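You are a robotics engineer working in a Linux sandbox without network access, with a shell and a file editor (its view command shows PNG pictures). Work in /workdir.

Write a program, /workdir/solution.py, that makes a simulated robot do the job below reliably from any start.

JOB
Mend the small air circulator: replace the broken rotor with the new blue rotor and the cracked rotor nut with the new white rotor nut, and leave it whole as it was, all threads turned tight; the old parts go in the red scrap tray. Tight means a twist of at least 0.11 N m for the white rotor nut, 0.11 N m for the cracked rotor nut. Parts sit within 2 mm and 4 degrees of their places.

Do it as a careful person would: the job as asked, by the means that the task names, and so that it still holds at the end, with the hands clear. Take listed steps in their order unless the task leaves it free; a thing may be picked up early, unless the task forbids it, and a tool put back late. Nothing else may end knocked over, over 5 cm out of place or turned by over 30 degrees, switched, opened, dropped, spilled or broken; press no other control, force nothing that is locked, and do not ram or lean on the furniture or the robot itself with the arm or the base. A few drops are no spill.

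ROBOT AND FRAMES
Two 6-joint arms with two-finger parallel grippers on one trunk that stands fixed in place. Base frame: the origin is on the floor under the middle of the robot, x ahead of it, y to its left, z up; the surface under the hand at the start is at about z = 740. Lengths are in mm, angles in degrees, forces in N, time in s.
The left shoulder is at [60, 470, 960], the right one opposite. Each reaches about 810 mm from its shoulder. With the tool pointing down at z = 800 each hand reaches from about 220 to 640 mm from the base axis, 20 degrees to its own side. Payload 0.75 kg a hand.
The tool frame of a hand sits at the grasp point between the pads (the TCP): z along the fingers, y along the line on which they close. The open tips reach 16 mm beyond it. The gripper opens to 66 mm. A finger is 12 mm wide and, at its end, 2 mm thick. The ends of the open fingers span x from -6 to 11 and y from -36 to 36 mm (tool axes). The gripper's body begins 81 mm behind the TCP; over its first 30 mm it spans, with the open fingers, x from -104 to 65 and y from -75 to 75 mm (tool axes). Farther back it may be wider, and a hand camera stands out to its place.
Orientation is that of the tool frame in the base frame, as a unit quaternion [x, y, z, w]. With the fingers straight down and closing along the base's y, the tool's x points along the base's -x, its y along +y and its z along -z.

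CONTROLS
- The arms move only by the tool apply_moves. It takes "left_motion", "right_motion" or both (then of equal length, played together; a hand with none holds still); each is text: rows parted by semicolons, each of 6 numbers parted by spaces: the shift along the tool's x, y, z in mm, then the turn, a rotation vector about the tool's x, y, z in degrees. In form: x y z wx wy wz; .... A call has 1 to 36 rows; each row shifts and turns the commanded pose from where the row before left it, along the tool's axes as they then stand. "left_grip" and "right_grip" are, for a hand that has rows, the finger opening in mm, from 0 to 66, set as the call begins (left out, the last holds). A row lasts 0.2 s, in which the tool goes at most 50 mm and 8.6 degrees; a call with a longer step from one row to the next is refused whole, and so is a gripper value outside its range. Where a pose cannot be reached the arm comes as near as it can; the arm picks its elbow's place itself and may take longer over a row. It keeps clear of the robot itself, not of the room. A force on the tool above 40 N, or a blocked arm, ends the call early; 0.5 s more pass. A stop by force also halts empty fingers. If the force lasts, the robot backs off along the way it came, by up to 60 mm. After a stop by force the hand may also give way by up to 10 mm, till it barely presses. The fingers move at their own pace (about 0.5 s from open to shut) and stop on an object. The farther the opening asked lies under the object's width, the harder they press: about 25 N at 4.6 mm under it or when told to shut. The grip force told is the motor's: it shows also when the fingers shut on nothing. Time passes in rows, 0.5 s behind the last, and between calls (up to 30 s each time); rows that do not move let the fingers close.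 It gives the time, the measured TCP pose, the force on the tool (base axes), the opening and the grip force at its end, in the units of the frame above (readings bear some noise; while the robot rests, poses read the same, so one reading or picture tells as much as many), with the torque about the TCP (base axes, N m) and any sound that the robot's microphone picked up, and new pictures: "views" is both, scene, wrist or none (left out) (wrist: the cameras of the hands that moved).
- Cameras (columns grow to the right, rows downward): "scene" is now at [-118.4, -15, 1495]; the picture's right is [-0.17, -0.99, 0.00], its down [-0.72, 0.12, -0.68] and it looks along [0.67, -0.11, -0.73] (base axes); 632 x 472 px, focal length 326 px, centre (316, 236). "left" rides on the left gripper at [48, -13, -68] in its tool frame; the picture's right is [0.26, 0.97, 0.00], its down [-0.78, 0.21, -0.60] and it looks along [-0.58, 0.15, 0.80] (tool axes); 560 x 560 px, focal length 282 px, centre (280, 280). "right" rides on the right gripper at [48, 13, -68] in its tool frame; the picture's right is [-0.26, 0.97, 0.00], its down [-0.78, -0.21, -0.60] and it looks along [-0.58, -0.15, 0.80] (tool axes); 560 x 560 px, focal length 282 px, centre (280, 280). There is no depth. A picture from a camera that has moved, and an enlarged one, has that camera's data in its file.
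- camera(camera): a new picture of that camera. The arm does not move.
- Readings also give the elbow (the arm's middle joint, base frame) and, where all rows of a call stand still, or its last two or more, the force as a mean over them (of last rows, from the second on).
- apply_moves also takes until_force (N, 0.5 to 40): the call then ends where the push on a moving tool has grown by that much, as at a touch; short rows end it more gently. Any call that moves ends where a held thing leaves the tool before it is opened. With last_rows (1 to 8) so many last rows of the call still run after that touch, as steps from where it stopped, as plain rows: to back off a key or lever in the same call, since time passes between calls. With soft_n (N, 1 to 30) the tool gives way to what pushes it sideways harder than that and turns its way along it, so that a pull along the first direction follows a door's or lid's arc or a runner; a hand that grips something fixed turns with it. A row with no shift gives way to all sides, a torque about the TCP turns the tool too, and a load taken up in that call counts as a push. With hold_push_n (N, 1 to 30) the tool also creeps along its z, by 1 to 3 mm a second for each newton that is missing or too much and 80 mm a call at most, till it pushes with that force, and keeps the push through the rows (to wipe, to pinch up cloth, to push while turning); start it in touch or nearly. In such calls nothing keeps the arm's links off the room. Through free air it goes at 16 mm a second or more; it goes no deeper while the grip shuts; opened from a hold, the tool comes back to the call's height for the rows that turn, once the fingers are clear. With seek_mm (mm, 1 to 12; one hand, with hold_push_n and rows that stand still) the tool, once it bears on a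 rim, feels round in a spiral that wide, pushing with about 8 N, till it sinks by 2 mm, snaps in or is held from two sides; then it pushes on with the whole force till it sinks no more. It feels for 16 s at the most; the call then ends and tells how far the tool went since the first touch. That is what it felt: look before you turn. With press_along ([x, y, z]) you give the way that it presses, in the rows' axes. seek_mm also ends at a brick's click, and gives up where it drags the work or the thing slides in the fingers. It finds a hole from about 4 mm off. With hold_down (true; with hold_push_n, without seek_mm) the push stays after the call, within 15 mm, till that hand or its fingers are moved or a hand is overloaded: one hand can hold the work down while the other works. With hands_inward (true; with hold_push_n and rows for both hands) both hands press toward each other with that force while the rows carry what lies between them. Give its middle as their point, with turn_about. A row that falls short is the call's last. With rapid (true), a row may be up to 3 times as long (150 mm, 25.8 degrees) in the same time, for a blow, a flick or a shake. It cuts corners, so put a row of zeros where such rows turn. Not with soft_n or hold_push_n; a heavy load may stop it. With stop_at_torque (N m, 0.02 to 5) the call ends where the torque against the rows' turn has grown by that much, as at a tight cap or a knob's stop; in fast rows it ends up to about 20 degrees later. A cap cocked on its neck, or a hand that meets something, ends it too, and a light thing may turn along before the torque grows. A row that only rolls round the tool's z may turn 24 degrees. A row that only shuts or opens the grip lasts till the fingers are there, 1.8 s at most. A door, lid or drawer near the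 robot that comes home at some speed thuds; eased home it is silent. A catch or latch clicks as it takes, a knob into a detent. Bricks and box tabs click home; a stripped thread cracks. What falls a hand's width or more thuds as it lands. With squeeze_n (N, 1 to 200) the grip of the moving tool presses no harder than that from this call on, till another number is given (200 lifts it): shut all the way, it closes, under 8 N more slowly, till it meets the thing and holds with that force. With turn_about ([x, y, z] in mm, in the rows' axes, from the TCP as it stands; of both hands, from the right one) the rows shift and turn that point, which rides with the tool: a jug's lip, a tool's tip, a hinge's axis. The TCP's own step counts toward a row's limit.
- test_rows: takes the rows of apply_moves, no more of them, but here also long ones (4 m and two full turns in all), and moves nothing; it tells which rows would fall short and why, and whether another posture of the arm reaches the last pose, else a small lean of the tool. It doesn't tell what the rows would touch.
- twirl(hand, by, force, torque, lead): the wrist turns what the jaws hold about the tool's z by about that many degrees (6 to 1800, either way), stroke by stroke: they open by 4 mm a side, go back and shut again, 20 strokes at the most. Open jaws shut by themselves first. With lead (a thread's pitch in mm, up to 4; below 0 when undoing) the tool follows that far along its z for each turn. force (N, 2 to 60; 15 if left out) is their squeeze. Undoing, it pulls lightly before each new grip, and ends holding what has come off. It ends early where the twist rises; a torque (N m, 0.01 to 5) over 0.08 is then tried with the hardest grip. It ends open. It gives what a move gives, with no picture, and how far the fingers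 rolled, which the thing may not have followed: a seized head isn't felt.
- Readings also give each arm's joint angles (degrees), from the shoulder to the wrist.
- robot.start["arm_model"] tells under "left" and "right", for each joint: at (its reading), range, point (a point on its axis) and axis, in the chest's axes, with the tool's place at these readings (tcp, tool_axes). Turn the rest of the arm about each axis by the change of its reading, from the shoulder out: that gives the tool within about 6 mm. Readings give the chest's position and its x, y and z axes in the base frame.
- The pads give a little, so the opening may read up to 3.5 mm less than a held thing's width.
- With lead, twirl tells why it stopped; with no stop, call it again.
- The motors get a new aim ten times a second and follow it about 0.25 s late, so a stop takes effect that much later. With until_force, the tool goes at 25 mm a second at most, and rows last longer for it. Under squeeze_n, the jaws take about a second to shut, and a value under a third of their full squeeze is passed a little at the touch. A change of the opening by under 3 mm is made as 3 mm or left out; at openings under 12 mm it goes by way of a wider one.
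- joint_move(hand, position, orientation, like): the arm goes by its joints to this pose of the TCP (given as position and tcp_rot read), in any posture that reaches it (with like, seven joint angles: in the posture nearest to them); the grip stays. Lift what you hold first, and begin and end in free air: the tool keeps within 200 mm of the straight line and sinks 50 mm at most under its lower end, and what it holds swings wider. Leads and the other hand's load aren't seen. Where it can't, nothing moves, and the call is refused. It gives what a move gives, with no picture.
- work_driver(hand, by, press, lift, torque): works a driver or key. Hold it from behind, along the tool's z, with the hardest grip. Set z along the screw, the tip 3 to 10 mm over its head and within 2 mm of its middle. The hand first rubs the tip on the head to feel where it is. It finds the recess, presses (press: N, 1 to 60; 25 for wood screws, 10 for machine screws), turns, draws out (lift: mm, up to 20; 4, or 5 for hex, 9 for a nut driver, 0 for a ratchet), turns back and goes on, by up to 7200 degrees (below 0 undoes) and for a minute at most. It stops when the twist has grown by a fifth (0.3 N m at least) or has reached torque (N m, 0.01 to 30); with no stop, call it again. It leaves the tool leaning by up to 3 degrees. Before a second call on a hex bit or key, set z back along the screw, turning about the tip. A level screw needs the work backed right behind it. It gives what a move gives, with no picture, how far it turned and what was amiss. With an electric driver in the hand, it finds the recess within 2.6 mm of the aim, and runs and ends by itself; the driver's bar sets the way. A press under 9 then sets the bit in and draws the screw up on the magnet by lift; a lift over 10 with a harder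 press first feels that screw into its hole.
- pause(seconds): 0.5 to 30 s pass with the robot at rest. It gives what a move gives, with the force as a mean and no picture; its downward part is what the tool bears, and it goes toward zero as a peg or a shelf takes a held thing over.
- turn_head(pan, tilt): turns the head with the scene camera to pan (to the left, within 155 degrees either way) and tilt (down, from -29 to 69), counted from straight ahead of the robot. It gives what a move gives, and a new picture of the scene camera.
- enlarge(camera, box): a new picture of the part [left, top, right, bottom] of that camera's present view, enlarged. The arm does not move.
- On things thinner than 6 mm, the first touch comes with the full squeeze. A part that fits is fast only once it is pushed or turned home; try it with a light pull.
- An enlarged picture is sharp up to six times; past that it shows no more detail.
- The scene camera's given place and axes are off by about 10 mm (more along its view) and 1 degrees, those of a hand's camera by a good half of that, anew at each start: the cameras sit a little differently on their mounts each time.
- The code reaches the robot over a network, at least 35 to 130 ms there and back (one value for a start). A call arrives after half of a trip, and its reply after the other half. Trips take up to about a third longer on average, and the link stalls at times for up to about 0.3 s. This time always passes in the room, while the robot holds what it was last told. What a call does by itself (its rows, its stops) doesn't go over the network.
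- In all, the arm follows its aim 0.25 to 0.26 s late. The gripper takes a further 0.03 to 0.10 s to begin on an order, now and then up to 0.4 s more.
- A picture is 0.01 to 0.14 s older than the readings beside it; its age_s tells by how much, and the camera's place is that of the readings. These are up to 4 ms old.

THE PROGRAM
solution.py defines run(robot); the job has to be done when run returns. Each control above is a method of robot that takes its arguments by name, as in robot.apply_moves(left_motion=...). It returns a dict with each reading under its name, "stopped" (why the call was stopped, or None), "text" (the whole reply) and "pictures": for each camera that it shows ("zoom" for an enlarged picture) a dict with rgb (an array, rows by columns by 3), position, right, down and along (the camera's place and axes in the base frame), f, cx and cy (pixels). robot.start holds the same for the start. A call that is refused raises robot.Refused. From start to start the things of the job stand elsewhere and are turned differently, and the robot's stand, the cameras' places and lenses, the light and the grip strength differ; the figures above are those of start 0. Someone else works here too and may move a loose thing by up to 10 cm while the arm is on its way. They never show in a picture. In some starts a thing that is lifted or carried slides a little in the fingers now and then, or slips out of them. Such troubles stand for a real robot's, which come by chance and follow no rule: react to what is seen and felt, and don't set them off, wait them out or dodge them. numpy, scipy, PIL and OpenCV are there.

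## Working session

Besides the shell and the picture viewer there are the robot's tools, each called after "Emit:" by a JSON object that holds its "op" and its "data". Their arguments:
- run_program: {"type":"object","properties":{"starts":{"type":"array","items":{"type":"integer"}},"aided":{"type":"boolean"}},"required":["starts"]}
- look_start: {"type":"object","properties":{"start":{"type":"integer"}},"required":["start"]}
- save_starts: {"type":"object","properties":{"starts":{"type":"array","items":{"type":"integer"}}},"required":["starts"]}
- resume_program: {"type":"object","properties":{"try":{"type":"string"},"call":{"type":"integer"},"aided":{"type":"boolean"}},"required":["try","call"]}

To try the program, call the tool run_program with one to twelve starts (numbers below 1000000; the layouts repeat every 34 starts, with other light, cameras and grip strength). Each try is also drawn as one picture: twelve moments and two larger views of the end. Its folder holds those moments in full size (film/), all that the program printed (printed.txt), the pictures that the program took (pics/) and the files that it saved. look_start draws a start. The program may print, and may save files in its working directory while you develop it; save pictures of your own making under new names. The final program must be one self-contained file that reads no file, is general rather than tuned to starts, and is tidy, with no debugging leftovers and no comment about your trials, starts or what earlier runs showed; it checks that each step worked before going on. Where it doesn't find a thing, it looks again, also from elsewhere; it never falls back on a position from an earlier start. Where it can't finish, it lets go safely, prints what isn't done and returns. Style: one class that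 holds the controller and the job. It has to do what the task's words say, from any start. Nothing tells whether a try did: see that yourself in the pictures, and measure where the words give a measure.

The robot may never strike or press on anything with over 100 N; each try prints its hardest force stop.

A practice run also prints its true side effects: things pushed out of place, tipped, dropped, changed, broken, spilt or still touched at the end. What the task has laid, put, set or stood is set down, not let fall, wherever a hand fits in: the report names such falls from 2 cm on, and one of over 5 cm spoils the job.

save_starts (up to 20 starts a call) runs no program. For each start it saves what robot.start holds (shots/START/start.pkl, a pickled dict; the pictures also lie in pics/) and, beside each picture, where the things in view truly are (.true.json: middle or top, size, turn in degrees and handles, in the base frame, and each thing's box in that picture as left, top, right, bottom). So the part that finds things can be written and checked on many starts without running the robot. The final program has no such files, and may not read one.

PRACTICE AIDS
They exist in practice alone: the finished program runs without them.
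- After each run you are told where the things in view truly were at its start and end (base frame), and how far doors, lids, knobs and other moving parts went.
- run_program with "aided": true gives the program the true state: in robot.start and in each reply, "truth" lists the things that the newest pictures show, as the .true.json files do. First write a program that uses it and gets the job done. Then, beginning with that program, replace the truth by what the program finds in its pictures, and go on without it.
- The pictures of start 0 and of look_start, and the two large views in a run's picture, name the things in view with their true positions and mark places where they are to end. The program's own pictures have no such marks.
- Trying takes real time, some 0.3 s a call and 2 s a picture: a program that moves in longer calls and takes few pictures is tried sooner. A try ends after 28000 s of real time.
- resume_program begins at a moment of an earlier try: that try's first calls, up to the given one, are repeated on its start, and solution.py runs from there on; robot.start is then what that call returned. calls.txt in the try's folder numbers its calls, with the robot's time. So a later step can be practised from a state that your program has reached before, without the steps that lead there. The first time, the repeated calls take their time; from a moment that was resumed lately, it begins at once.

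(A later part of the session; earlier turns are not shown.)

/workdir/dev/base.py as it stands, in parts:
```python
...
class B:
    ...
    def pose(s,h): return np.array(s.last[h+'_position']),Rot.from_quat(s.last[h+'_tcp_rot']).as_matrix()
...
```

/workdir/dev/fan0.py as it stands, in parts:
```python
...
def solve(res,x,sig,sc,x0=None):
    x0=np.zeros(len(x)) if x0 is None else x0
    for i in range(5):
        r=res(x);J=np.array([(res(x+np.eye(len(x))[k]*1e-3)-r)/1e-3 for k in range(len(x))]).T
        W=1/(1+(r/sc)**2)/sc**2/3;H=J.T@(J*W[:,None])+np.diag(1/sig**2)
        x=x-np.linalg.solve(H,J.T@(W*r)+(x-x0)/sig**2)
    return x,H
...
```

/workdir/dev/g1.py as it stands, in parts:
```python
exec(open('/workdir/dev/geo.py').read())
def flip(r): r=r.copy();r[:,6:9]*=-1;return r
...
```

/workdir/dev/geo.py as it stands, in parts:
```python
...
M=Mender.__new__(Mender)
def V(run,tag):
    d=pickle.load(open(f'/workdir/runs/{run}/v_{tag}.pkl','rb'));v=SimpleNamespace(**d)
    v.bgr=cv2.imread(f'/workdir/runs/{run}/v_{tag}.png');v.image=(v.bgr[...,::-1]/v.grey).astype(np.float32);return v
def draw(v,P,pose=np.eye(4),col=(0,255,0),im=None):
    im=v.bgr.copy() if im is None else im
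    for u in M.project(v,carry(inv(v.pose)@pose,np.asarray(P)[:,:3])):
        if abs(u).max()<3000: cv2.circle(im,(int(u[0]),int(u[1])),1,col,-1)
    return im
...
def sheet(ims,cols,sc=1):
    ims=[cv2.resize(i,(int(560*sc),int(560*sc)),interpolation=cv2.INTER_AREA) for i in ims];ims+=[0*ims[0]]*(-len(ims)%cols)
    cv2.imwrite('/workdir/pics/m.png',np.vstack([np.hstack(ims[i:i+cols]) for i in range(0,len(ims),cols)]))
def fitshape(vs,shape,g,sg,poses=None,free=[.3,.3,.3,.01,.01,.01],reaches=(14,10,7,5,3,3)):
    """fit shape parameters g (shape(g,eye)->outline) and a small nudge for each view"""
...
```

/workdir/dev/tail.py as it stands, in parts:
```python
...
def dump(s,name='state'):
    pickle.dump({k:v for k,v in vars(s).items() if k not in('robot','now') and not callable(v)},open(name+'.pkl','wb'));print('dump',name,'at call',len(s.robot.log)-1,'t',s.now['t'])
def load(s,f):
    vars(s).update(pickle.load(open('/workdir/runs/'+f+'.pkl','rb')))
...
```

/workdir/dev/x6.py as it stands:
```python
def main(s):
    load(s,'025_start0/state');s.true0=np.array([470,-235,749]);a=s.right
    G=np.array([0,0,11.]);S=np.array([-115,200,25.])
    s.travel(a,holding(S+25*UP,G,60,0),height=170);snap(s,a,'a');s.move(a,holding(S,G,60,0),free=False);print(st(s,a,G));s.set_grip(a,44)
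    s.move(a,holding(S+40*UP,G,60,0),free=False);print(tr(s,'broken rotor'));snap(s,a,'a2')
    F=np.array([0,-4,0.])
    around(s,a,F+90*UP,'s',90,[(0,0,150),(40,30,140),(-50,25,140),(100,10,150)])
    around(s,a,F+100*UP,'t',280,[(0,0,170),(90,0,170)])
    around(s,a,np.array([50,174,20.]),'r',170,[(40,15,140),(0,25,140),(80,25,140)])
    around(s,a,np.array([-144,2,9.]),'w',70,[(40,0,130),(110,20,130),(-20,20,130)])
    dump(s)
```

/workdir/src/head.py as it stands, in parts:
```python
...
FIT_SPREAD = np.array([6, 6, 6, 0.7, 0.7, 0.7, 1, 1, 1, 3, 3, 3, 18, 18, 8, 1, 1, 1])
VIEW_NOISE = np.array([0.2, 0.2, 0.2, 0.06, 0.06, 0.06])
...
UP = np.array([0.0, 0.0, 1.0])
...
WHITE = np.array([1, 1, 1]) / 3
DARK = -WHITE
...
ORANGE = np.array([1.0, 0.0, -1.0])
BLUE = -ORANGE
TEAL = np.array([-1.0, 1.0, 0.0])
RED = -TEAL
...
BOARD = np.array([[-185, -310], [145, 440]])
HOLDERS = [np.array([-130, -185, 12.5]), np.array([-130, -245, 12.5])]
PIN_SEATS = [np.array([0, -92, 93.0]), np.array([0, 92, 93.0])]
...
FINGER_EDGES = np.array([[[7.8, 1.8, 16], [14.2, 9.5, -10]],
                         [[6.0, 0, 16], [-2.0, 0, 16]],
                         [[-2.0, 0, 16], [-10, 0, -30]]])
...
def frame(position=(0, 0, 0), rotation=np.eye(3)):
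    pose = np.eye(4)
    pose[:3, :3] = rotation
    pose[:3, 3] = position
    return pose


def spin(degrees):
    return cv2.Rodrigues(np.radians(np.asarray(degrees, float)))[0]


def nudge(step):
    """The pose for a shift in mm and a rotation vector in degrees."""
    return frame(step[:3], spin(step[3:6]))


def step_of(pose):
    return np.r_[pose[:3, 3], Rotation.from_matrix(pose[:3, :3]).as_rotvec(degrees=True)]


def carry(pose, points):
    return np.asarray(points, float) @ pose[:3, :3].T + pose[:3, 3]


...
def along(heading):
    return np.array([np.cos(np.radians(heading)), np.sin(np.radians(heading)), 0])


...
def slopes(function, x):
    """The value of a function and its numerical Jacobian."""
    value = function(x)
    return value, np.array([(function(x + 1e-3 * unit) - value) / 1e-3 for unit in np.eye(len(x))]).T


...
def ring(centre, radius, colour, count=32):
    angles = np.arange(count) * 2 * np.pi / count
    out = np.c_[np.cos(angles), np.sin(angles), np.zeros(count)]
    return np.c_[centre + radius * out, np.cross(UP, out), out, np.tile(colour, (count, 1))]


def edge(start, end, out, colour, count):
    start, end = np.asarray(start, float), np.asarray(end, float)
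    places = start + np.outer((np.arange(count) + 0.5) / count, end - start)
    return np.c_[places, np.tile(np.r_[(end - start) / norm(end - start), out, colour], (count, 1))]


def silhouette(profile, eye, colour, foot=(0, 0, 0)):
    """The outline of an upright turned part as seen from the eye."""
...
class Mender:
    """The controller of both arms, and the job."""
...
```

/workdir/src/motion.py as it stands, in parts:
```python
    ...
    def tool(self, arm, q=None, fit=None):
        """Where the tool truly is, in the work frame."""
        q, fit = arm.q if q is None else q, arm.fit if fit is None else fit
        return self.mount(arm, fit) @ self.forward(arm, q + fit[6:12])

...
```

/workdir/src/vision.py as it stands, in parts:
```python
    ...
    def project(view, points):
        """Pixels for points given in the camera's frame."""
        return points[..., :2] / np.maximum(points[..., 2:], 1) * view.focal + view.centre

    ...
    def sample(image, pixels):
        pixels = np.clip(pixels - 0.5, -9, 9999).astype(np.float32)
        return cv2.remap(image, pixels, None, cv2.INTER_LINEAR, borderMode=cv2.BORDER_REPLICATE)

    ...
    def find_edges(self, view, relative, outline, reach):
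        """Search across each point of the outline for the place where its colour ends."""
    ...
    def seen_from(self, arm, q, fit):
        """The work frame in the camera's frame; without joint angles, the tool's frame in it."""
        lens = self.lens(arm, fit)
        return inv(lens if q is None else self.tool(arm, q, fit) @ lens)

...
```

Emit:
{"op": "run_program", "data": {"starts": [1,2,3,4,5,8,9,12], "aided": true}}

```text
start 1: the program ran to its end; ended at 119 s after 61 calls; force stops 0; side effects: none; picture: runs/027_start1/film.png
truly, at the start (base frame, mm): blue rotor middle [470.0, 89.0, 763.0], turned -90.0 degrees; front guard middle [420.0, -85.0, 864.0], turned -90.0 degrees; white rotor nut middle [379.0, -235.0, 758.0], turned -95.0 degrees; guard pin middle [420.0, 7.0, 854.0], turned -90.0 degrees; guard pin middle [420.0, -177.0, 854.0], turned -90.0 degrees; broken rotor middle [413.0, -88.0, 835.0], turned -90.0 degrees; cracked rotor nut middle [420.0, -85.0, 858.0], turned -90.0 degrees; red scrap tray top [400.0, 269.0, 753.0], turned -90.0 degrees; fan parts board middle [400.0, -20.0, 750.0], turned -90.0 degrees; small fan body middle [420.0, -85.0, 804.0], turned -90.0 degrees; red scrap tray middle [400.0, 269.0, 760.0], turned -90.0 degrees; small air circulator leaflet middle [699.0, -115.0, 873.0], turned -93.0 degrees
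truly, at the end (base frame, mm): blue rotor middle [470.0, 89.0, 763.0], turned -90.0 degrees; front guard middle [420.0, -85.0, 864.0], turned -90.0 degrees; white rotor nut middle [379.0, -235.0, 758.0], turned -95.0 degrees; guard pin middle [420.0, 7.0, 854.0], turned -90.0 degrees; guard pin middle [420.0, -177.0, 854.0], turned -90.0 degrees; broken rotor middle [413.0, -88.0, 835.0], turned -90.0 degrees; cracked rotor nut middle [420.0, -85.0, 858.0], turned -90.0 degrees; red scrap tray top [400.0, 269.0, 753.0], turned -90.0 degrees; small fan body middle [420.0, -85.0, 804.0], turned -90.0 degrees; fan parts board middle [400.0, -20.0, 750.0], turned -90.0 degrees; small air circulator leaflet middle [699.0, -115.0, 873.0], turned -93.0 degrees; red scrap tray middle [400.0, 269.0, 760.0], turned -90.0 degrees

start 2: the program ran to its end; ended at 117 s after 59 calls; force stops 0; side effects: none; picture: runs/027_start2/film.png
truly, at the start (base frame, mm): blue rotor middle [520.0, -11.0, 763.0], turned -90.0 degrees; front guard middle [470.0, -185.0, 864.0], turned -90.0 degrees; white rotor nut middle [290.0, -371.0, 758.0], turned 149.0 degrees; guard pin middle [470.0, -93.0, 854.0], turned -90.0 degrees; guard pin middle [470.0, -277.0, 854.0], turned -90.0 degrees; broken rotor middle [463.0, -188.0, 835.0], turned -90.0 degrees; cracked rotor nut middle [470.0, -185.0, 858.0], turned -90.0 degrees; red scrap tray top [450.0, 169.0, 753.0], turned -90.0 degrees; red scrap tray middle [450.0, 169.0, 760.0], turned -90.0 degrees; small fan body middle [470.0, -185.0, 804.0], turned -90.0 degrees; fan parts board middle [450.0, -120.0, 750.0], turned -90.0 degrees; small air circulator leaflet middle [743.0, -48.0, 873.0], turned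 -94.0 degrees
truly, at the end (base frame, mm): blue rotor middle [520.0, -11.0, 763.0], turned -90.0 degrees; front guard middle [470.0, -185.0, 864.0], turned -90.0 degrees; white rotor nut middle [290.0, -371.0, 758.0], turned 149.0 degrees; guard pin middle [470.0, -93.0, 854.0], turned -90.0 degrees; guard pin middle [470.0, -277.0, 854.0], turned -90.0 degrees; broken rotor middle [463.0, -188.0, 835.0], turned -90.0 degrees; red scrap tray top [450.0, 169.0, 753.0], turned -90.0 degrees; small fan body middle [470.0, -185.0, 804.0], turned -90.0 degrees; fan parts board middle [450.0, -120.0, 750.0], turned -90.0 degrees; small air circulator leaflet middle [743.0, -48.0, 873.0], turned -94.0 degrees; red scrap tray middle [450.0, 169.0, 760.0], turned -90.0 degrees

start 3: the program ran to its end; ended at 119 s after 61 calls; force stops 0; side effects: none; picture: runs/027_start3/film.png
truly, at the start (base frame, mm): blue rotor middle [470.0, -11.0, 763.0], turned -90.0 degrees; front guard middle [420.0, -185.0, 864.0], turned -90.0 degrees; white rotor nut middle [393.0, -373.0, 758.0], turned -152.0 degrees; guard pin middle [420.0, -93.0, 854.0], turned -90.0 degrees; guard pin middle [420.0, -277.0, 854.0], turned -90.0 degrees; broken rotor middle [413.0, -188.0, 835.0], turned -90.0 degrees; cracked rotor nut middle [420.0, -185.0, 858.0], turned -90.0 degrees; red scrap tray top [400.0, 169.0, 753.0], turned -90.0 degrees; red scrap tray middle [400.0, 169.0, 760.0], turned -90.0 degrees; fan parts board middle [400.0, -120.0, 750.0], turned -90.0 degrees; small fan body middle [420.0, -185.0, 804.0], turned -90.0 degrees
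truly, at the end (base frame, mm): blue rotor middle [470.0, -11.0, 763.0], turned -90.0 degrees; front guard middle [420.0, -185.0, 864.0], turned -90.0 degrees; white rotor nut middle [393.0, -373.0, 758.0], turned -152.0 degrees; guard pin middle [420.0, -93.0, 854.0], turned -90.0 degrees; guard pin middle [420.0, -277.0, 854.0], turned -90.0 degrees; broken rotor middle [413.0, -188.0, 835.0], turned -90.0 degrees; red scrap tray top [400.0, 169.0, 753.0], turned -90.0 degrees; small fan body middle [420.0, -185.0, 804.0], turned -90.0 degrees; fan parts board middle [400.0, -120.0, 750.0], turned -90.0 degrees; small air circulator leaflet middle [711.0, -205.0, 873.0], turned -84.0 degrees; red scrap tray middle [400.0, 169.0, 760.0], turned -90.0 degrees

start 4: the program ran to its end; ended at 138 s after 65 calls; force stops 0; side effects: none; picture: runs/027_start4/film.png
truly, at the start (base frame, mm): blue rotor middle [570.0, -61.0, 763.0], turned -90.0 degrees; front guard middle [520.0, -235.0, 864.0], turned -90.0 degrees; white rotor nut middle [428.0, -437.0, 758.0], turned -89.0 degrees; guard pin middle [520.0, -327.0, 854.0], turned -90.0 degrees; broken rotor middle [513.0, -238.0, 835.0], turned -90.0 degrees; cracked rotor nut middle [520.0, -235.0, 858.0], turned -90.0 degrees; red scrap tray top [500.0, 119.0, 753.0], turned -90.0 degrees; red scrap tray middle [500.0, 119.0, 760.0], turned -90.0 degrees; small fan body middle [520.0, -235.0, 804.0], turned -90.0 degrees; fan parts board middle [500.0, -170.0, 750.0], turned -90.0 degrees
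truly, at the end (base frame, mm): blue rotor middle [570.0, -61.0, 763.0], turned -90.0 degrees; front guard middle [520.0, -235.0, 864.0], turned -90.0 degrees; white rotor nut middle [428.0, -437.0, 758.0], turned -89.0 degrees; guard pin middle [520.0, -143.0, 854.0], turned -90.0 degrees; guard pin middle [520.0, -327.0, 854.0], turned -90.0 degrees; broken rotor middle [513.0, -238.0, 835.0], turned -90.0 degrees; cracked rotor nut middle [520.0, -235.0, 858.0], turned -90.0 degrees; red scrap tray top [500.0, 119.0, 753.0], turned -90.0 degrees; small fan body middle [520.0, -235.0, 804.0], turned -90.0 degrees; fan parts board middle [500.0, -170.0, 750.0], turned -90.0 degrees; small air circulator leaflet middle [807.0, -190.0, 873.0], turned -86.0 degrees; red scrap tray middle [500.0, 119.0, 760.0], turned -90.0 degrees

start 5: the program ran to its end; ended at 126 s after 63 calls; force stops 0; side effects: none; picture: runs/027_start5/film.png
truly, at the start (base frame, mm): blue rotor middle [520.0, 39.0, 763.0], turned -90.0 degrees; front guard middle [470.0, -135.0, 864.0], turned -90.0 degrees; white rotor nut middle [303.0, -200.0, 758.0], turned 144.0 degrees; guard pin middle [470.0, -43.0, 854.0], turned -90.0 degrees; guard pin middle [470.0, -227.0, 854.0], turned -90.0 degrees; broken rotor middle [463.0, -138.0, 835.0], turned -90.0 degrees; cracked rotor nut middle [470.0, -135.0, 858.0], turned -90.0 degrees; red scrap tray top [450.0, 219.0, 753.0], turned -90.0 degrees; small fan body middle [470.0, -135.0, 804.0], turned -90.0 degrees; red scrap tray middle [450.0, 219.0, 760.0], turned -90.0 degrees; fan parts board middle [450.0, -70.0, 750.0], turned -90.0 degrees
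truly, at the end (base frame, mm): blue rotor middle [520.0, 39.0, 763.0], turned -90.0 degrees; front guard middle [470.0, -135.0, 864.0], turned -90.0 degrees; white rotor nut middle [303.0, -200.0, 758.0], turned 144.0 degrees; guard pin middle [470.0, -43.0, 854.0], turned -90.0 degrees; guard pin middle [470.0, -227.0, 854.0], turned -90.0 degrees; broken rotor middle [463.0, -138.0, 835.0], turned -90.0 degrees; cracked rotor nut middle [470.0, -135.0, 858.0], turned -90.0 degrees; red scrap tray top [450.0, 219.0, 753.0], turned -90.0 degrees; small fan body middle [470.0, -135.0, 804.0], turned -90.0 degrees; fan parts board middle [450.0, -70.0, 750.0], turned -90.0 degrees; small air circulator leaflet middle [751.0, -91.0, 873.0], turned -91.0 degrees; red scrap tray middle [450.0, 219.0, 760.0], turned -90.0 degrees

start 8: the program ran to its end; ended at 127 s after 63 calls; force stops 0; side effects: none; picture: runs/027_start8/film.png
truly, at the start (base frame, mm): blue rotor middle [520.0, 39.0, 763.0], turned -90.0 degrees; front guard middle [470.0, -135.0, 864.0], turned -90.0 degrees; white rotor nut middle [382.0, 6.0, 758.0], turned 24.0 degrees; guard pin middle [470.0, -227.0, 854.0], turned -90.0 degrees; broken rotor middle [463.0, -138.0, 835.0], turned -90.0 degrees; cracked rotor nut middle [470.0, -135.0, 858.0], turned -90.0 degrees; red scrap tray top [450.0, 219.0, 753.0], turned -90.0 degrees; red scrap tray middle [450.0, 219.0, 760.0], turned -90.0 degrees; fan parts board middle [450.0, -70.0, 750.0], turned -90.0 degrees; small fan body middle [470.0, -135.0, 804.0], turned -90.0 degrees
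truly, at the end (base frame, mm): blue rotor middle [520.0, 39.0, 763.0], turned -90.0 degrees; front guard middle [470.0, -135.0, 864.0], turned -90.0 degrees; white rotor nut middle [382.0, 6.0, 758.0], turned 24.0 degrees; guard pin middle [470.0, -43.0, 854.0], turned -90.0 degrees; guard pin middle [470.0, -227.0, 854.0], turned -90.0 degrees; broken rotor middle [463.0, -138.0, 835.0], turned -90.0 degrees; cracked rotor nut middle [470.0, -135.0, 858.0], turned -90.0 degrees; red scrap tray top [450.0, 219.0, 753.0], turned -90.0 degrees; small fan body middle [470.0, -135.0, 804.0], turned -90.0 degrees; fan parts board middle [450.0, -70.0, 750.0], turned -90.0 degrees; small air circulator leaflet middle [731.0, -146.0, 873.0], turned -91.0 degrees; red scrap tray middle [450.0, 219.0, 760.0], turned -90.0 degrees

start 9: the program ran to its end; ended at 122 s after 63 calls; force stops 0; side effects: none; picture: runs/027_start9/film.png
truly, at the start (base frame, mm): blue rotor middle [470.0, -11.0, 763.0], turned -90.0 degrees; front guard middle [420.0, -185.0, 864.0], turned -90.0 degrees; white rotor nut middle [427.0, -346.0, 758.0], turned 66.0 degrees; guard pin middle [420.0, -93.0, 854.0], turned -90.0 degrees; guard pin middle [420.0, -277.0, 854.0], turned -90.0 degrees; broken rotor middle [413.0, -188.0, 835.0], turned -90.0 degrees; red scrap tray top [400.0, 169.0, 753.0], turned -90.0 degrees; small fan body middle [420.0, -185.0, 804.0], turned -90.0 degrees; fan parts board middle [400.0, -120.0, 750.0], turned -90.0 degrees; red scrap tray middle [400.0, 169.0, 760.0], turned -90.0 degrees; small air circulator leaflet middle [708.0, -196.0, 873.0], turned -97.0 degrees
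truly, at the end (base frame, mm): blue rotor middle [470.0, -11.0, 763.0], turned -90.0 degrees; front guard middle [420.0, -185.0, 864.0], turned -90.0 degrees; white rotor nut middle [427.0, -346.0, 758.0], turned 66.0 degrees; guard pin middle [420.0, -93.0, 854.0], turned -90.0 degrees; guard pin middle [420.0, -277.0, 854.0], turned -90.0 degrees; broken rotor middle [413.0, -188.0, 835.0], turned -90.0 degrees; red scrap tray top [400.0, 169.0, 753.0], turned -90.0 degrees; small fan body middle [420.0, -185.0, 804.0], turned -90.0 degrees; fan parts board middle [400.0, -120.0, 750.0], turned -90.0 degrees; small air circulator leaflet middle [708.0, -196.0, 873.0], turned -97.0 degrees; red scrap tray middle [400.0, 169.0, 760.0], turned -90.0 degrees

start 12: the program ran to its end; ended at 132 s after 63 calls; force stops 0; side effects: none; picture: runs/027_start12/film.png
truly, at the start (base frame, mm): blue rotor middle [570.0, -61.0, 763.0], turned -90.0 degrees; front guard middle [520.0, -235.0, 864.0], turned -90.0 degrees; white rotor nut middle [499.0, -397.0, 758.0], turned -98.0 degrees; guard pin middle [520.0, -143.0, 854.0], turned -90.0 degrees; guard pin middle [520.0, -327.0, 854.0], turned -90.0 degrees; broken rotor middle [513.0, -238.0, 835.0], turned -90.0 degrees; cracked rotor nut middle [520.0, -235.0, 858.0], turned -90.0 degrees; red scrap tray top [500.0, 119.0, 753.0], turned -90.0 degrees; red scrap tray middle [500.0, 119.0, 760.0], turned -90.0 degrees; fan parts board middle [500.0, -170.0, 750.0], turned -90.0 degrees; small fan body middle [520.0, -235.0, 804.0], turned -90.0 degrees
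truly, at the end (base frame, mm): blue rotor middle [570.0, -61.0, 763.0], turned -90.0 degrees; front guard middle [520.0, -235.0, 864.0], turned -90.0 degrees; white rotor nut middle [499.0, -397.0, 758.0], turned -98.0 degrees; guard pin middle [520.0, -143.0, 854.0], turned -90.0 degrees; guard pin middle [520.0, -327.0, 854.0], turned -90.0 degrees; broken rotor middle [513.0, -238.0, 835.0], turned -90.0 degrees; cracked rotor nut middle [520.0, -235.0, 858.0], turned -90.0 degrees; red scrap tray top [500.0, 119.0, 753.0], turned -90.0 degrees; small fan body middle [520.0, -235.0, 804.0], turned -90.0 degrees; fan parts board middle [500.0, -170.0, 750.0], turned -90.0 degrees; small air circulator leaflet middle [797.0, -272.0, 873.0], turned -95.0 degrees; red scrap tray middle [500.0, 119.0, 760.0], turned -90.0 degrees
```

```bash
cd /workdir && grep -h -E "touch|Error|fingers" runs/027_*/out.txt
```

```text
fingers (104, 0.93, 8.4, False) [-4.13 -5.46  9.56 -0.32  1.07  0.61]
touch [ -60. -270.    0.] [4.67 4.35 3.95 3.36 2.49 2.49 2.39 2.39] 7.2
touch [  0.   0. 136.] [2.   2.1  2.1  2.02 2.03] 6.8
fingers (109, 0.97, 6.5, False) [ 0.57 -3.97  2.73  0.66  1.28  0.17]
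touch [ -60. -270.    0.] [5.31 4.2  3.8  2.9  2.51 2.51 2.49] 7.0
touch [  0.   0. 136.] [3.38 2.59 2.58 2.58 2.57] 6.8
fingers (109, 0.97, 5.3, False) [-3.52 -4.28 -4.51  0.11  1.11  0.35]
touch [ -60. -270.    0.] [3.59 3.59 2.18 2.18 2.18 2.18 2.18] 6.5
touch [  0.   0. 136.] [2.93 2.32 2.32 2.32 2.32] 6.1
fingers (106, 0.95, 5.6, False) [-2.4  -7.02  6.72  0.49  0.85  0.14]
touch [ -60. -270.    0.] [3.94 3.76 2.96 2.56 2.11 2.11 2.11] 7.6
touch [  0.   0. 136.] [3.1  2.52 2.44 2.44 2.44 2.44] 8.4
fingers (112, 1.0, 9.4, False) [-2.12 -3.15 -6.41  0.17  1.61  0.48]
touch [ -60. -270.    0.] [5.33 4.33 3.63 3.63 2.91 2.91 2.81 2.81 2.8 ] 7.1
touch [  0.   0. 136.] [3.91 2.41 2.51 2.5  2.5 ] 6.8
fingers (111, 0.99, 5.2, False) [-2.87 -9.93  2.38  0.39  0.46  0.59]
touch [ -60. -270.    0.] [5.27 5.17 4.78 3.14 2.85 2.75 2.66 2.65 2.65 2.65] 7.9
touch [  0.   0. 136.] [2.09 1.99 1.98 1.98 1.98] 6.5
fingers (104, 0.93, 2.6, False) [-0.53 -3.37 -4.67  0.42  0.61  0.19]
touch [ -60. -270.    0.] [6.19 6.01 4.8  2.94 2.91 2.4  2.11 1.91 1.91 1.93] 7.7
touch [  0.   0. 136.] [2.26 2.16 2.17 2.26 2.26] 6.3
fingers (110, 0.98, 9.9, False) [-9.73 -3.28  2.91 -0.73  1.24  0.68]
touch [ -60. -270.    0.] [4.93 3.93 3.93 2.91 2.78 2.75 2.65 2.65 2.7  2.58] 6.9
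touch [  0.   0. 136.] [3.37 1.97 1.98 1.98 1.88] 6.7
```

```bash
cd /workdir && cat > dev/ba.py <<'E'
exec(open('/workdir/dev/geo.py').read())
import glob,os
def block(c,h,z,r):
    rows=[ring(c+z*UP,r,DARK,16)]
    for k in range(4):
        o=along(90*k);t=np.cross(UP,o);rows.append(edge(c+o*h-t*(h-2)+z*UP,c+o*h+t*(h-2)+z*UP,o,ORANGE+WHITE,8))
    return np.vstack(rows)
def fixed(g,eye=None):
    (x0,y0),(x1,y1)=BOARD
    rows=[edge([x1+g[9],y0,0],[x1+g[9],y1,0],[1,0,0],DARK,75),edge([x0,y0-g[9],0],[x1,y0-g[9],0],[0,-1,0],DARK,33),edge([x0,y1+g[9],0],[x1,y1+g[9],0],[0,1,0],DARK,33)]
    rows+=[block(h*[1,1,0],g[6],g[7],g[8]) for h in HOLDERS]
    rows+=[ring(g[0]*UP,g[1],WHITE,120),ring(g[2]*UP,g[3],TEAL,48)]+[ring(p+g[4]*UP,g[5],ORANGE,32) for p in PIN_SEATS]
    rows=np.vstack(rows)
    return rows
def mask(o,eye):
    far=((eye-o[:,:3])*o[:,6:9]).sum(1)<0
    m=np.ones(len(o),bool);k=len(o)-112;m[k:]=far[k:];return m
g=np.array([105,82.1,134,21,24,8.5,11,12,3.3,0]);gs=np.array([2,1,2,1,2,.5,.5,.05,.3,1]);g0=g.copy()
S=[]
for d in sorted(glob.glob('/workdir/runs/027_*')):
    run=os.path.basename(d);st=pickle.load(open(d+'/state.pkl','rb'));m=Mender.__new__(Mender);vars(m).update(st);a=m.right
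    vs=[V(run,f[-6:-4]) for f in sorted(glob.glob(d+'/v_*.png'))]
    S.append(SimpleNamespace(m=m,a=a,vs=vs,fit=a.fit.copy(),nd=np.zeros((len(vs),6)),run=run))
def rel(s,v,fit,nd):
    A=frame([0,0,80]);return A@nudge(nd)@inv(A)@s.m.seen_from(s.a,v.q,fit)
for reach in (14,10,7,5,4,3,3):
    HG=np.diag(gs**-2);bG=(g-g0)/gs**2;keep=[]
    for s in S:
        n=18+6*len(s.vs);sig=np.r_[FIT_SPREAD,np.tile(VIEW_NOISE,len(s.vs))];x=np.r_[s.fit,s.nd.ravel()]
        H=np.zeros((n+len(g),)*2);H[:n,:n]=np.diag(sig**-2);b=np.r_[x/sig**2,0*g];s.h=[]
        for i,v in enumerate(s.vs):
            R=rel(s,v,s.fit,s.nd[i]);o=fixed(g);f,nn,vis,good=M.find_edges(v,R,o,max(2,reach*(v.focal/1100)**.7));good&=mask(o,inv(R)[:3,3])
            fn=lambda y:((M.project(v,carry(rel(s,v,y[:18],y[18:24]),fixed(y[24:])[good,:3] if (y[24:]!=g).any() else o[good,:3]))-f[good])*nn[good]).sum(1)
            r,J=slopes(fn,np.r_[s.fit,s.nd[i],g]);w=1/(max(.5,reach/6)**2+r**2)/3;k=np.r_[np.arange(18),18+6*i+np.arange(6),n+np.arange(len(g))]
            H[np.ix_(k,k)]+=J.T@(J*w[:,None]);b[k]+=J.T@(w*r);s.h.append(round(float((abs(r)<1).mean()),2))
        Hi=inv(H[:n,:n]);HG+=H[n:,n:]-H[n:,:n]@Hi@H[:n,n:];bG+=b[n:]-H[n:,:n]@Hi@b[:n];keep.append((Hi,H[:n,n:],b[:n]))
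    dg=-np.linalg.solve(HG,bG);g=g+dg
    for s,(Hi,C,b) in zip(S,keep):
        dx=-Hi@(b+C@dg);s.fit=s.fit+dx[:18];s.nd=s.nd+dx[18:].reshape(-1,6);s.sd=np.sqrt(np.diag(Hi))[:6]
    print(reach,g)
print('sd',np.sqrt(np.diag(inv(HG))))
for s in S: print(s.run,s.fit[:6],'touch',np.array([carry(s.m.tool(s.a,q,s.fit),[2,0,16])[2]-z for q,z in s.m.touches]),'nd',s.nd.std(0),min(s.h))
print(np.mean([s.fit for s in S],0),np.std([s.fit for s in S],0),S[0].sd)
pickle.dump([(s.run,s.fit) for s in S],open('/workdir/dev/ba.pkl','wb'))
E
time python3 dev/ba.py
```

```text
14 [104.1   82.07 134.11  20.88  22.89   8.48  11.06  12.01   3.22  -1.26]
10 [104.09  82.03 134.13  20.87  22.81   8.5   11.06  12.01   3.3   -1.32]
7 [104.14  82.02 134.17  20.87  22.84   8.51  11.06  12.01   3.31  -1.3 ]
5 [104.18  82.01 134.19  20.88  22.88   8.51  11.06  12.02   3.31  -1.27]
4 [104.2   82.   134.19  20.89  22.9    8.51  11.06  12.02   3.31  -1.24]
3 [104.23  82.   134.19  20.89  22.92   8.51  11.06  12.03   3.31  -1.22]
3 [104.23  82.   134.18  20.9   22.92   8.51  11.06  12.03   3.31  -1.21]
sd [0.09 0.01 0.1  0.02 0.09 0.01 0.01 0.05 0.01 0.07]
027_start1 [-3.84 -3.77  8.76 -0.61  0.31  0.29] touch [-0.75 -0.6 ] nd [0.09 0.08 0.09 0.02 0.01 0.02] 0.78
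027_start12 [ 1.23 -0.9   2.7   0.12 -0.16 -0.14] touch [0.61 0.63] nd [0.1  0.08 0.07 0.01 0.02 0.02] 0.7
027_start2 [-3.68 -1.69 -4.93  0.23 -0.14  0.06] touch [0.61 0.49] nd [0.07 0.05 0.09 0.02 0.02 0.02] 0.82
027_start3 [-2.08 -5.65  5.95  0.37  0.24 -0.01] touch [-0.2   0.12] nd [0.12 0.07 0.14 0.02 0.02 0.02] 0.79
027_start4 [-1.81 -0.09 -7.07 -0.04  0.28  0.29] touch [-0.16 -0.  ] nd [0.09 0.11 0.05 0.02 0.02 0.02] 0.86
027_start5 [-2.63 -9.98  2.32  0.65  0.55  0.42] touch [0.62 0.76] nd [0.14 0.15 0.12 0.02 0.03 0.03] 0.85
027_start8 [-0.26 -0.91 -5.18  0.33 -0.53 -0.37] touch [-0.42  0.18] nd [0.09 0.1  0.09 0.02 0.02 0.02] 0.88
027_start9 [-10.64  -0.83   2.17  -0.25   0.    -0.06] touch [-0.43 -0.29] nd [0.16 0.1  0.08 0.02 0.02 0.02] 0.86
[-2.96 -2.98  0.59  0.1   0.07  0.06 -0.16 -0.01 -0.09  1.05 -0.88 -0.33 -8.94  4.91 -0.09  0.09  0.07 -0.16] [ 3.3   3.16  5.34  0.37  0.32  0.25  0.31  0.31  0.35  2.04  1.65  1.76  9.37 14.89  0.71  0.19  0.35  0.31] [0.16 0.53 0.46 0.04 0.41 0.54]
real	0m14.039s
user	0m19.483s
sys	0m0.341s
```

```bash
cd /workdir && python3 - <<'E'
s=open('dev/ba.py').read()
s=s.replace("g=np.array([105,82.1,134,21,24,8.5,11,12,3.3,0]);gs=np.array([2,1,2,1,2,.5,.5,.05,.3,1]);g0=g.copy()",
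"""g=np.r_[104.2,82,134.2,20.9,22.9,8.5,11.06,12,3.3,-1.2,FINGER_EDGES.ravel()];gs=np.r_[2,1,2,1,2,.5,.5,.05,.3,1,np.full(18,2.5)];g0=g.copy()
def fing(g,gap):
    return np.vstack([edge(*(ends+[0,gap/2,0])*[1,side,1],np.multiply(out,[1,side,1]),DARK,count) for ends,out,count in zip(g[10:].reshape(3,2,3),([1,1,0],[0,-1,1],[-1,-1,0]),(20,6,30)) for side in (1,-1)])
FITS=dict(pickle.load(open('/workdir/dev/ba.pkl','rb')))""")
s=s.replace("fit=a.fit.copy()","fit=FITS[run]").replace("for reach in (14,10,7,5,4,3,3):","for reach in (12,8,5,4,3,3):")
s=s.replace("        Hi=inv(H[:n,:n]);","""        v=SimpleNamespace(**vars(s.vs[0]));v.image=np.minimum(v.image,.75);v.hidden=0*v.hidden;k=np.r_[np.arange(18),n+np.arange(len(g))]
        f,nn,vis,good=M.find_edges(v,s.m.seen_from(s.a,None,s.fit),fing(g,v.gap),reach)
        r,J=slopes(lambda y:((M.project(v,carry(s.m.seen_from(s.a,None,y[:18]),fing(y[18:],v.gap)[good,:3]))-f[good])*nn[good]).sum(1),np.r_[s.fit,g]);w=1/(max(.5,reach/4)**2+r**2)/12
        H[np.ix_(k,k)]+=J.T@(J*w[:,None]);b[k]+=J.T@(w*r);s.h=[(abs(r)<1).mean()]
        r,J=slopes(lambda y:np.array([carry(s.m.tool(s.a,q,y),[2,0,16])[2]-z for q,z in s.m.touches]),s.fit);H[:18,:18]+=J.T@J/.3**2;b[:18]+=J.T@r/.3**2
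        Hi=inv(H[:n,:n]);""").replace("print(reach,g)","print(reach,g[:10])").replace("print('sd',","print(g[10:].reshape(3,6));print('sd',").replace("dev/ba.pkl','wb'","dev/ba2.pkl','wb'")
open('dev/ba2.py','w').write(s)
E
python3 dev/ba2.py | tail -16
```

```text
4 [104.17  82.   134.17  20.88  22.87   8.51  11.06  12.02   3.31  -1.27]
3 [104.2   82.   134.17  20.89  22.89   8.51  11.06  12.03   3.31  -1.24]
3 [104.2   82.   134.16  20.9   22.89   8.51  11.06  12.03   3.31  -1.24]
[[  8.35   1.18  15.88  13.77  11.19  -9.43]
 [  5.95   0.35  16.42  -1.98   0.12  15.69]
 [ -1.5    0.16  15.85 -15.85   3.72 -27.81]]
sd [0.08 0.01 0.09 0.02 0.08 0.01 0.01 0.05 0.01 0.06 0.67 1.46 2.31 0.66 1.43 2.31 2.49 0.49 1.25 2.49 0.5  1.28 0.94 0.36 2.38 0.96 0.37 2.38]
027_start1 [-3.81 -3.48  9.36 -0.62  0.09  0.59] touch [-0.11 -0.01] nd [0.1  0.1  0.09 0.02 0.01 0.02] 0.972972972972973
027_start12 [ 1.14 -0.72  2.28  0.12 -0.3   0.06] touch [0.06 0.14] nd [0.1  0.09 0.08 0.02 0.01 0.02] 1.0
027_start2 [-3.73 -1.64 -5.35  0.23 -0.2   0.13] touch [0.07 0.01] nd [0.07 0.05 0.1  0.02 0.02 0.02] 0.9908256880733946
027_start3 [-2.05 -5.54  6.09  0.36  0.16  0.11] touch [-0.04  0.22] nd [0.12 0.07 0.14 0.02 0.02 0.02] 0.9636363636363636
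027_start4 [-1.88 -0.02 -7.08 -0.04  0.21  0.4 ] touch [-0.14 -0.02] nd [0.09 0.11 0.05 0.02 0.01 0.02] 0.9553571428571429
027_start5 [-2.68 -9.75  1.7   0.65  0.38  0.66] touch [-0.04  0.08] nd [0.14 0.18 0.11 0.03 0.03 0.03] 0.990990990990991
027_start8 [-0.37 -0.61 -5.2   0.34 -0.74 -0.08] touch [-0.34  0.15] nd [0.1  0.1  0.09 0.02 0.02 0.02] 0.9454545454545454
027_start9 [-10.68  -0.53   2.49  -0.25  -0.29   0.35] touch [-0.03  0.03] nd [0.16 0.1  0.09 0.02 0.02 0.02] 0.954954954954955
[-3.01 -2.78  0.54  0.1  -0.09  0.28 -0.16 -0.01 -0.1   1.05 -0.88 -0.61 -8.99  4.98 -0.13  0.09  0.07 -0.16] [ 3.29  3.16  5.5   0.37  0.34  0.25  0.31  0.32  0.34  2.05  1.65  1.77  9.48 14.9   0.56  0.19  0.38  0.31] [0.09 0.19 0.17 0.04 0.11 0.12]
```

```bash
cd /workdir && cat > dev/g1.py <<'E'
exec(open('/workdir/dev/geo.py').read())
ims=[];Z=1.9
def go(name,vs,shape,g,sg,poses,free=[.7,.7,.3,.01,.01,.01],show=(0,),**k):
    print(name,end=' ');g,P=fitshape(vs,shape,g,sg,poses,free,**k);print('   ',[step_of(p).round(1).tolist() for p in P])
    for i in show: ims.append(draw(vs[i],shape(g,carry(inv(P[i]),vs[i].pose[:3,3])),P[i]))
def blades(g,col):
    uv=np.reshape(g[:12],(6,2));c=np.c_[uv,g[12]+g[13]*uv[:,1]];rows=[]
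    for k in range(5):
        p=c@spin([0,0,72*k]).T
        for a,b in zip(p,p[1:]):
            o=np.cross(b-a,UP);rows.append(edge(a,b,o/norm(o),col,8))
    return np.vstack(rows)
vs=[V('026_start0','r0'),V('026_start0','r1')]
g0=[24,-9,50,-19,62,-8,62,8,50,19,24,9,8,.3]
best=None
for yaw in range(0,72,3):
    for pitch in (.35,-.35):
        g0[13]=pitch;o=blades(g0,BLUE);sc=0
        for v in vs:
            P=frame([50,174,Z],spin([0,0,yaw]));sd=[M.sample(v.image,M.project(v,carry(inv(v.pose)@P,o[:,:3]+d*o[:,6:9]))[None])[0]@BLUE for d in (-3,3)];sc+=(sd[0]-sd[1]).mean()
        if best is None or sc>best[0]: best=(sc,yaw,pitch)
print(best);g0[13]=best[2]
go('blades',vs,lambda g,e:np.vstack([blades(g,BLUE),ring(28*UP,g[14],DARK+ORANGE,16)]),g0+[3.3],[.3,3,4,4,3,4,3,4,4,4,.3,3,3,.2,.3],[frame([50,174,Z],spin([0,0,best[1]]))]*2,[1.5,1.5,.3,.01,.01,1],show=(0,1),reaches=(20,14,10,7,5,3,3))
def nut(c): return lambda g,eye: silhouette([(g[0],0),(g[0],g[1]),(g[2],g[3]),(4,17.8)],eye,c)
go('wnut',[V('026_start0','w%d'%i) for i in range(3)],nut(WHITE),[12.5,13,10,16],[1,1,.01,.7],[frame([-144,2,1.5])]*3,show=(1,))
go('cnut',[V('025_start0','d%d'%i) for i in range(3)],nut(RED),[12.5,13,10,16],[1,1,.01,.7],[frame([-119,112,1.5])]*3,show=(1,))
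def pin(g,eye): return silhouette([(g[0],0),(g[1],g[2]),(g[1],11),(g[3],11.01),(g[3],g[4]),(8.5,g[4]+.01),(8.5,23),(5,g[5])],eye,RED)
vs=[V('019_start0','i0'),V('019_start0','i1'),V('017_start0','a'),V('017_start0','b')]
for v in vs: v.hidden[:]=0
go('pin',vs,pin,[1.5,2.8,3,7,20.5,24.5],[.7,.3,1,.3,1,.5],[frame(carry(v.tool,[2,0,9.5])-21.5*UP,spin([0,0,h])) for v,h in zip(vs,(20,20,40,40))],[1.5,1,1,2,5,.01],show=(0,1,2,3),reaches=(25,18,12,8,5,4,4))
sheet(ims,4,.7)
E
python3 dev/g1.py
```

```text
(np.float64(0.8442804741114378), 48, 0.35)
blades g [ 24.   -10.06  46.31 -18.64  60.04 -10.75  62.51   7.7   51.02  22.28  23.99  12.22   9.11   0.33   3.05] sd [0.3  0.29 0.23 0.38 0.19 0.49 0.18 0.52 0.24 0.42 0.3  0.29 0.19 0.   0.07] [[207 194]
 [207 192]]
    [[51.3, 177.8, 2.1, 0.0, -0.0, 50.6], [52.0, 177.3, 1.9, 0.0, 0.0, 50.7]]
wnut g [12.48 12.93 10.   16.33] sd [0.04 0.17 0.01 0.1 ] [[50 58 55]
 [25 31 37]]
    [[-144.1, 1.8, 1.6, -0.0, 0.0, -0.0], [-144.1, 2.1, 1.5, -0.0, 0.0, 0.0], [-144.1, 2.0, 1.3, 0.0, -0.0, 0.0]]
cnut g [13.27 11.67 10.   16.13] sd [0.04 0.19 0.01 0.14] [[43 51 57]
 [20 34 40]]
    [[-118.5, 111.9, 1.4, -0.0, -0.0, 0.0], [-119.1, 112.0, 1.8, 0.0, -0.0, -0.0], [-119.3, 112.2, 1.4, -0.0, 0.0, 0.0]]
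pin g [ 1.56  2.82  2.07  6.96 21.29 24.5 ] sd [0.13 0.03 0.17 0.03 0.18 0.5 ] [[58 53 62 61]
 [55 51 59 59]]
    [[-127.2, -243.9, 36.8, 0.2, -0.2, 20.0], [-128.6, -244.7, 18.9, 0.1, -0.4, 20.0], [-127.5, -187.3, 40.7, -4.5, -0.6, 40.0], [-128.3, -185.4, 18.7, -2.6, 5.9, 40.0]]
```

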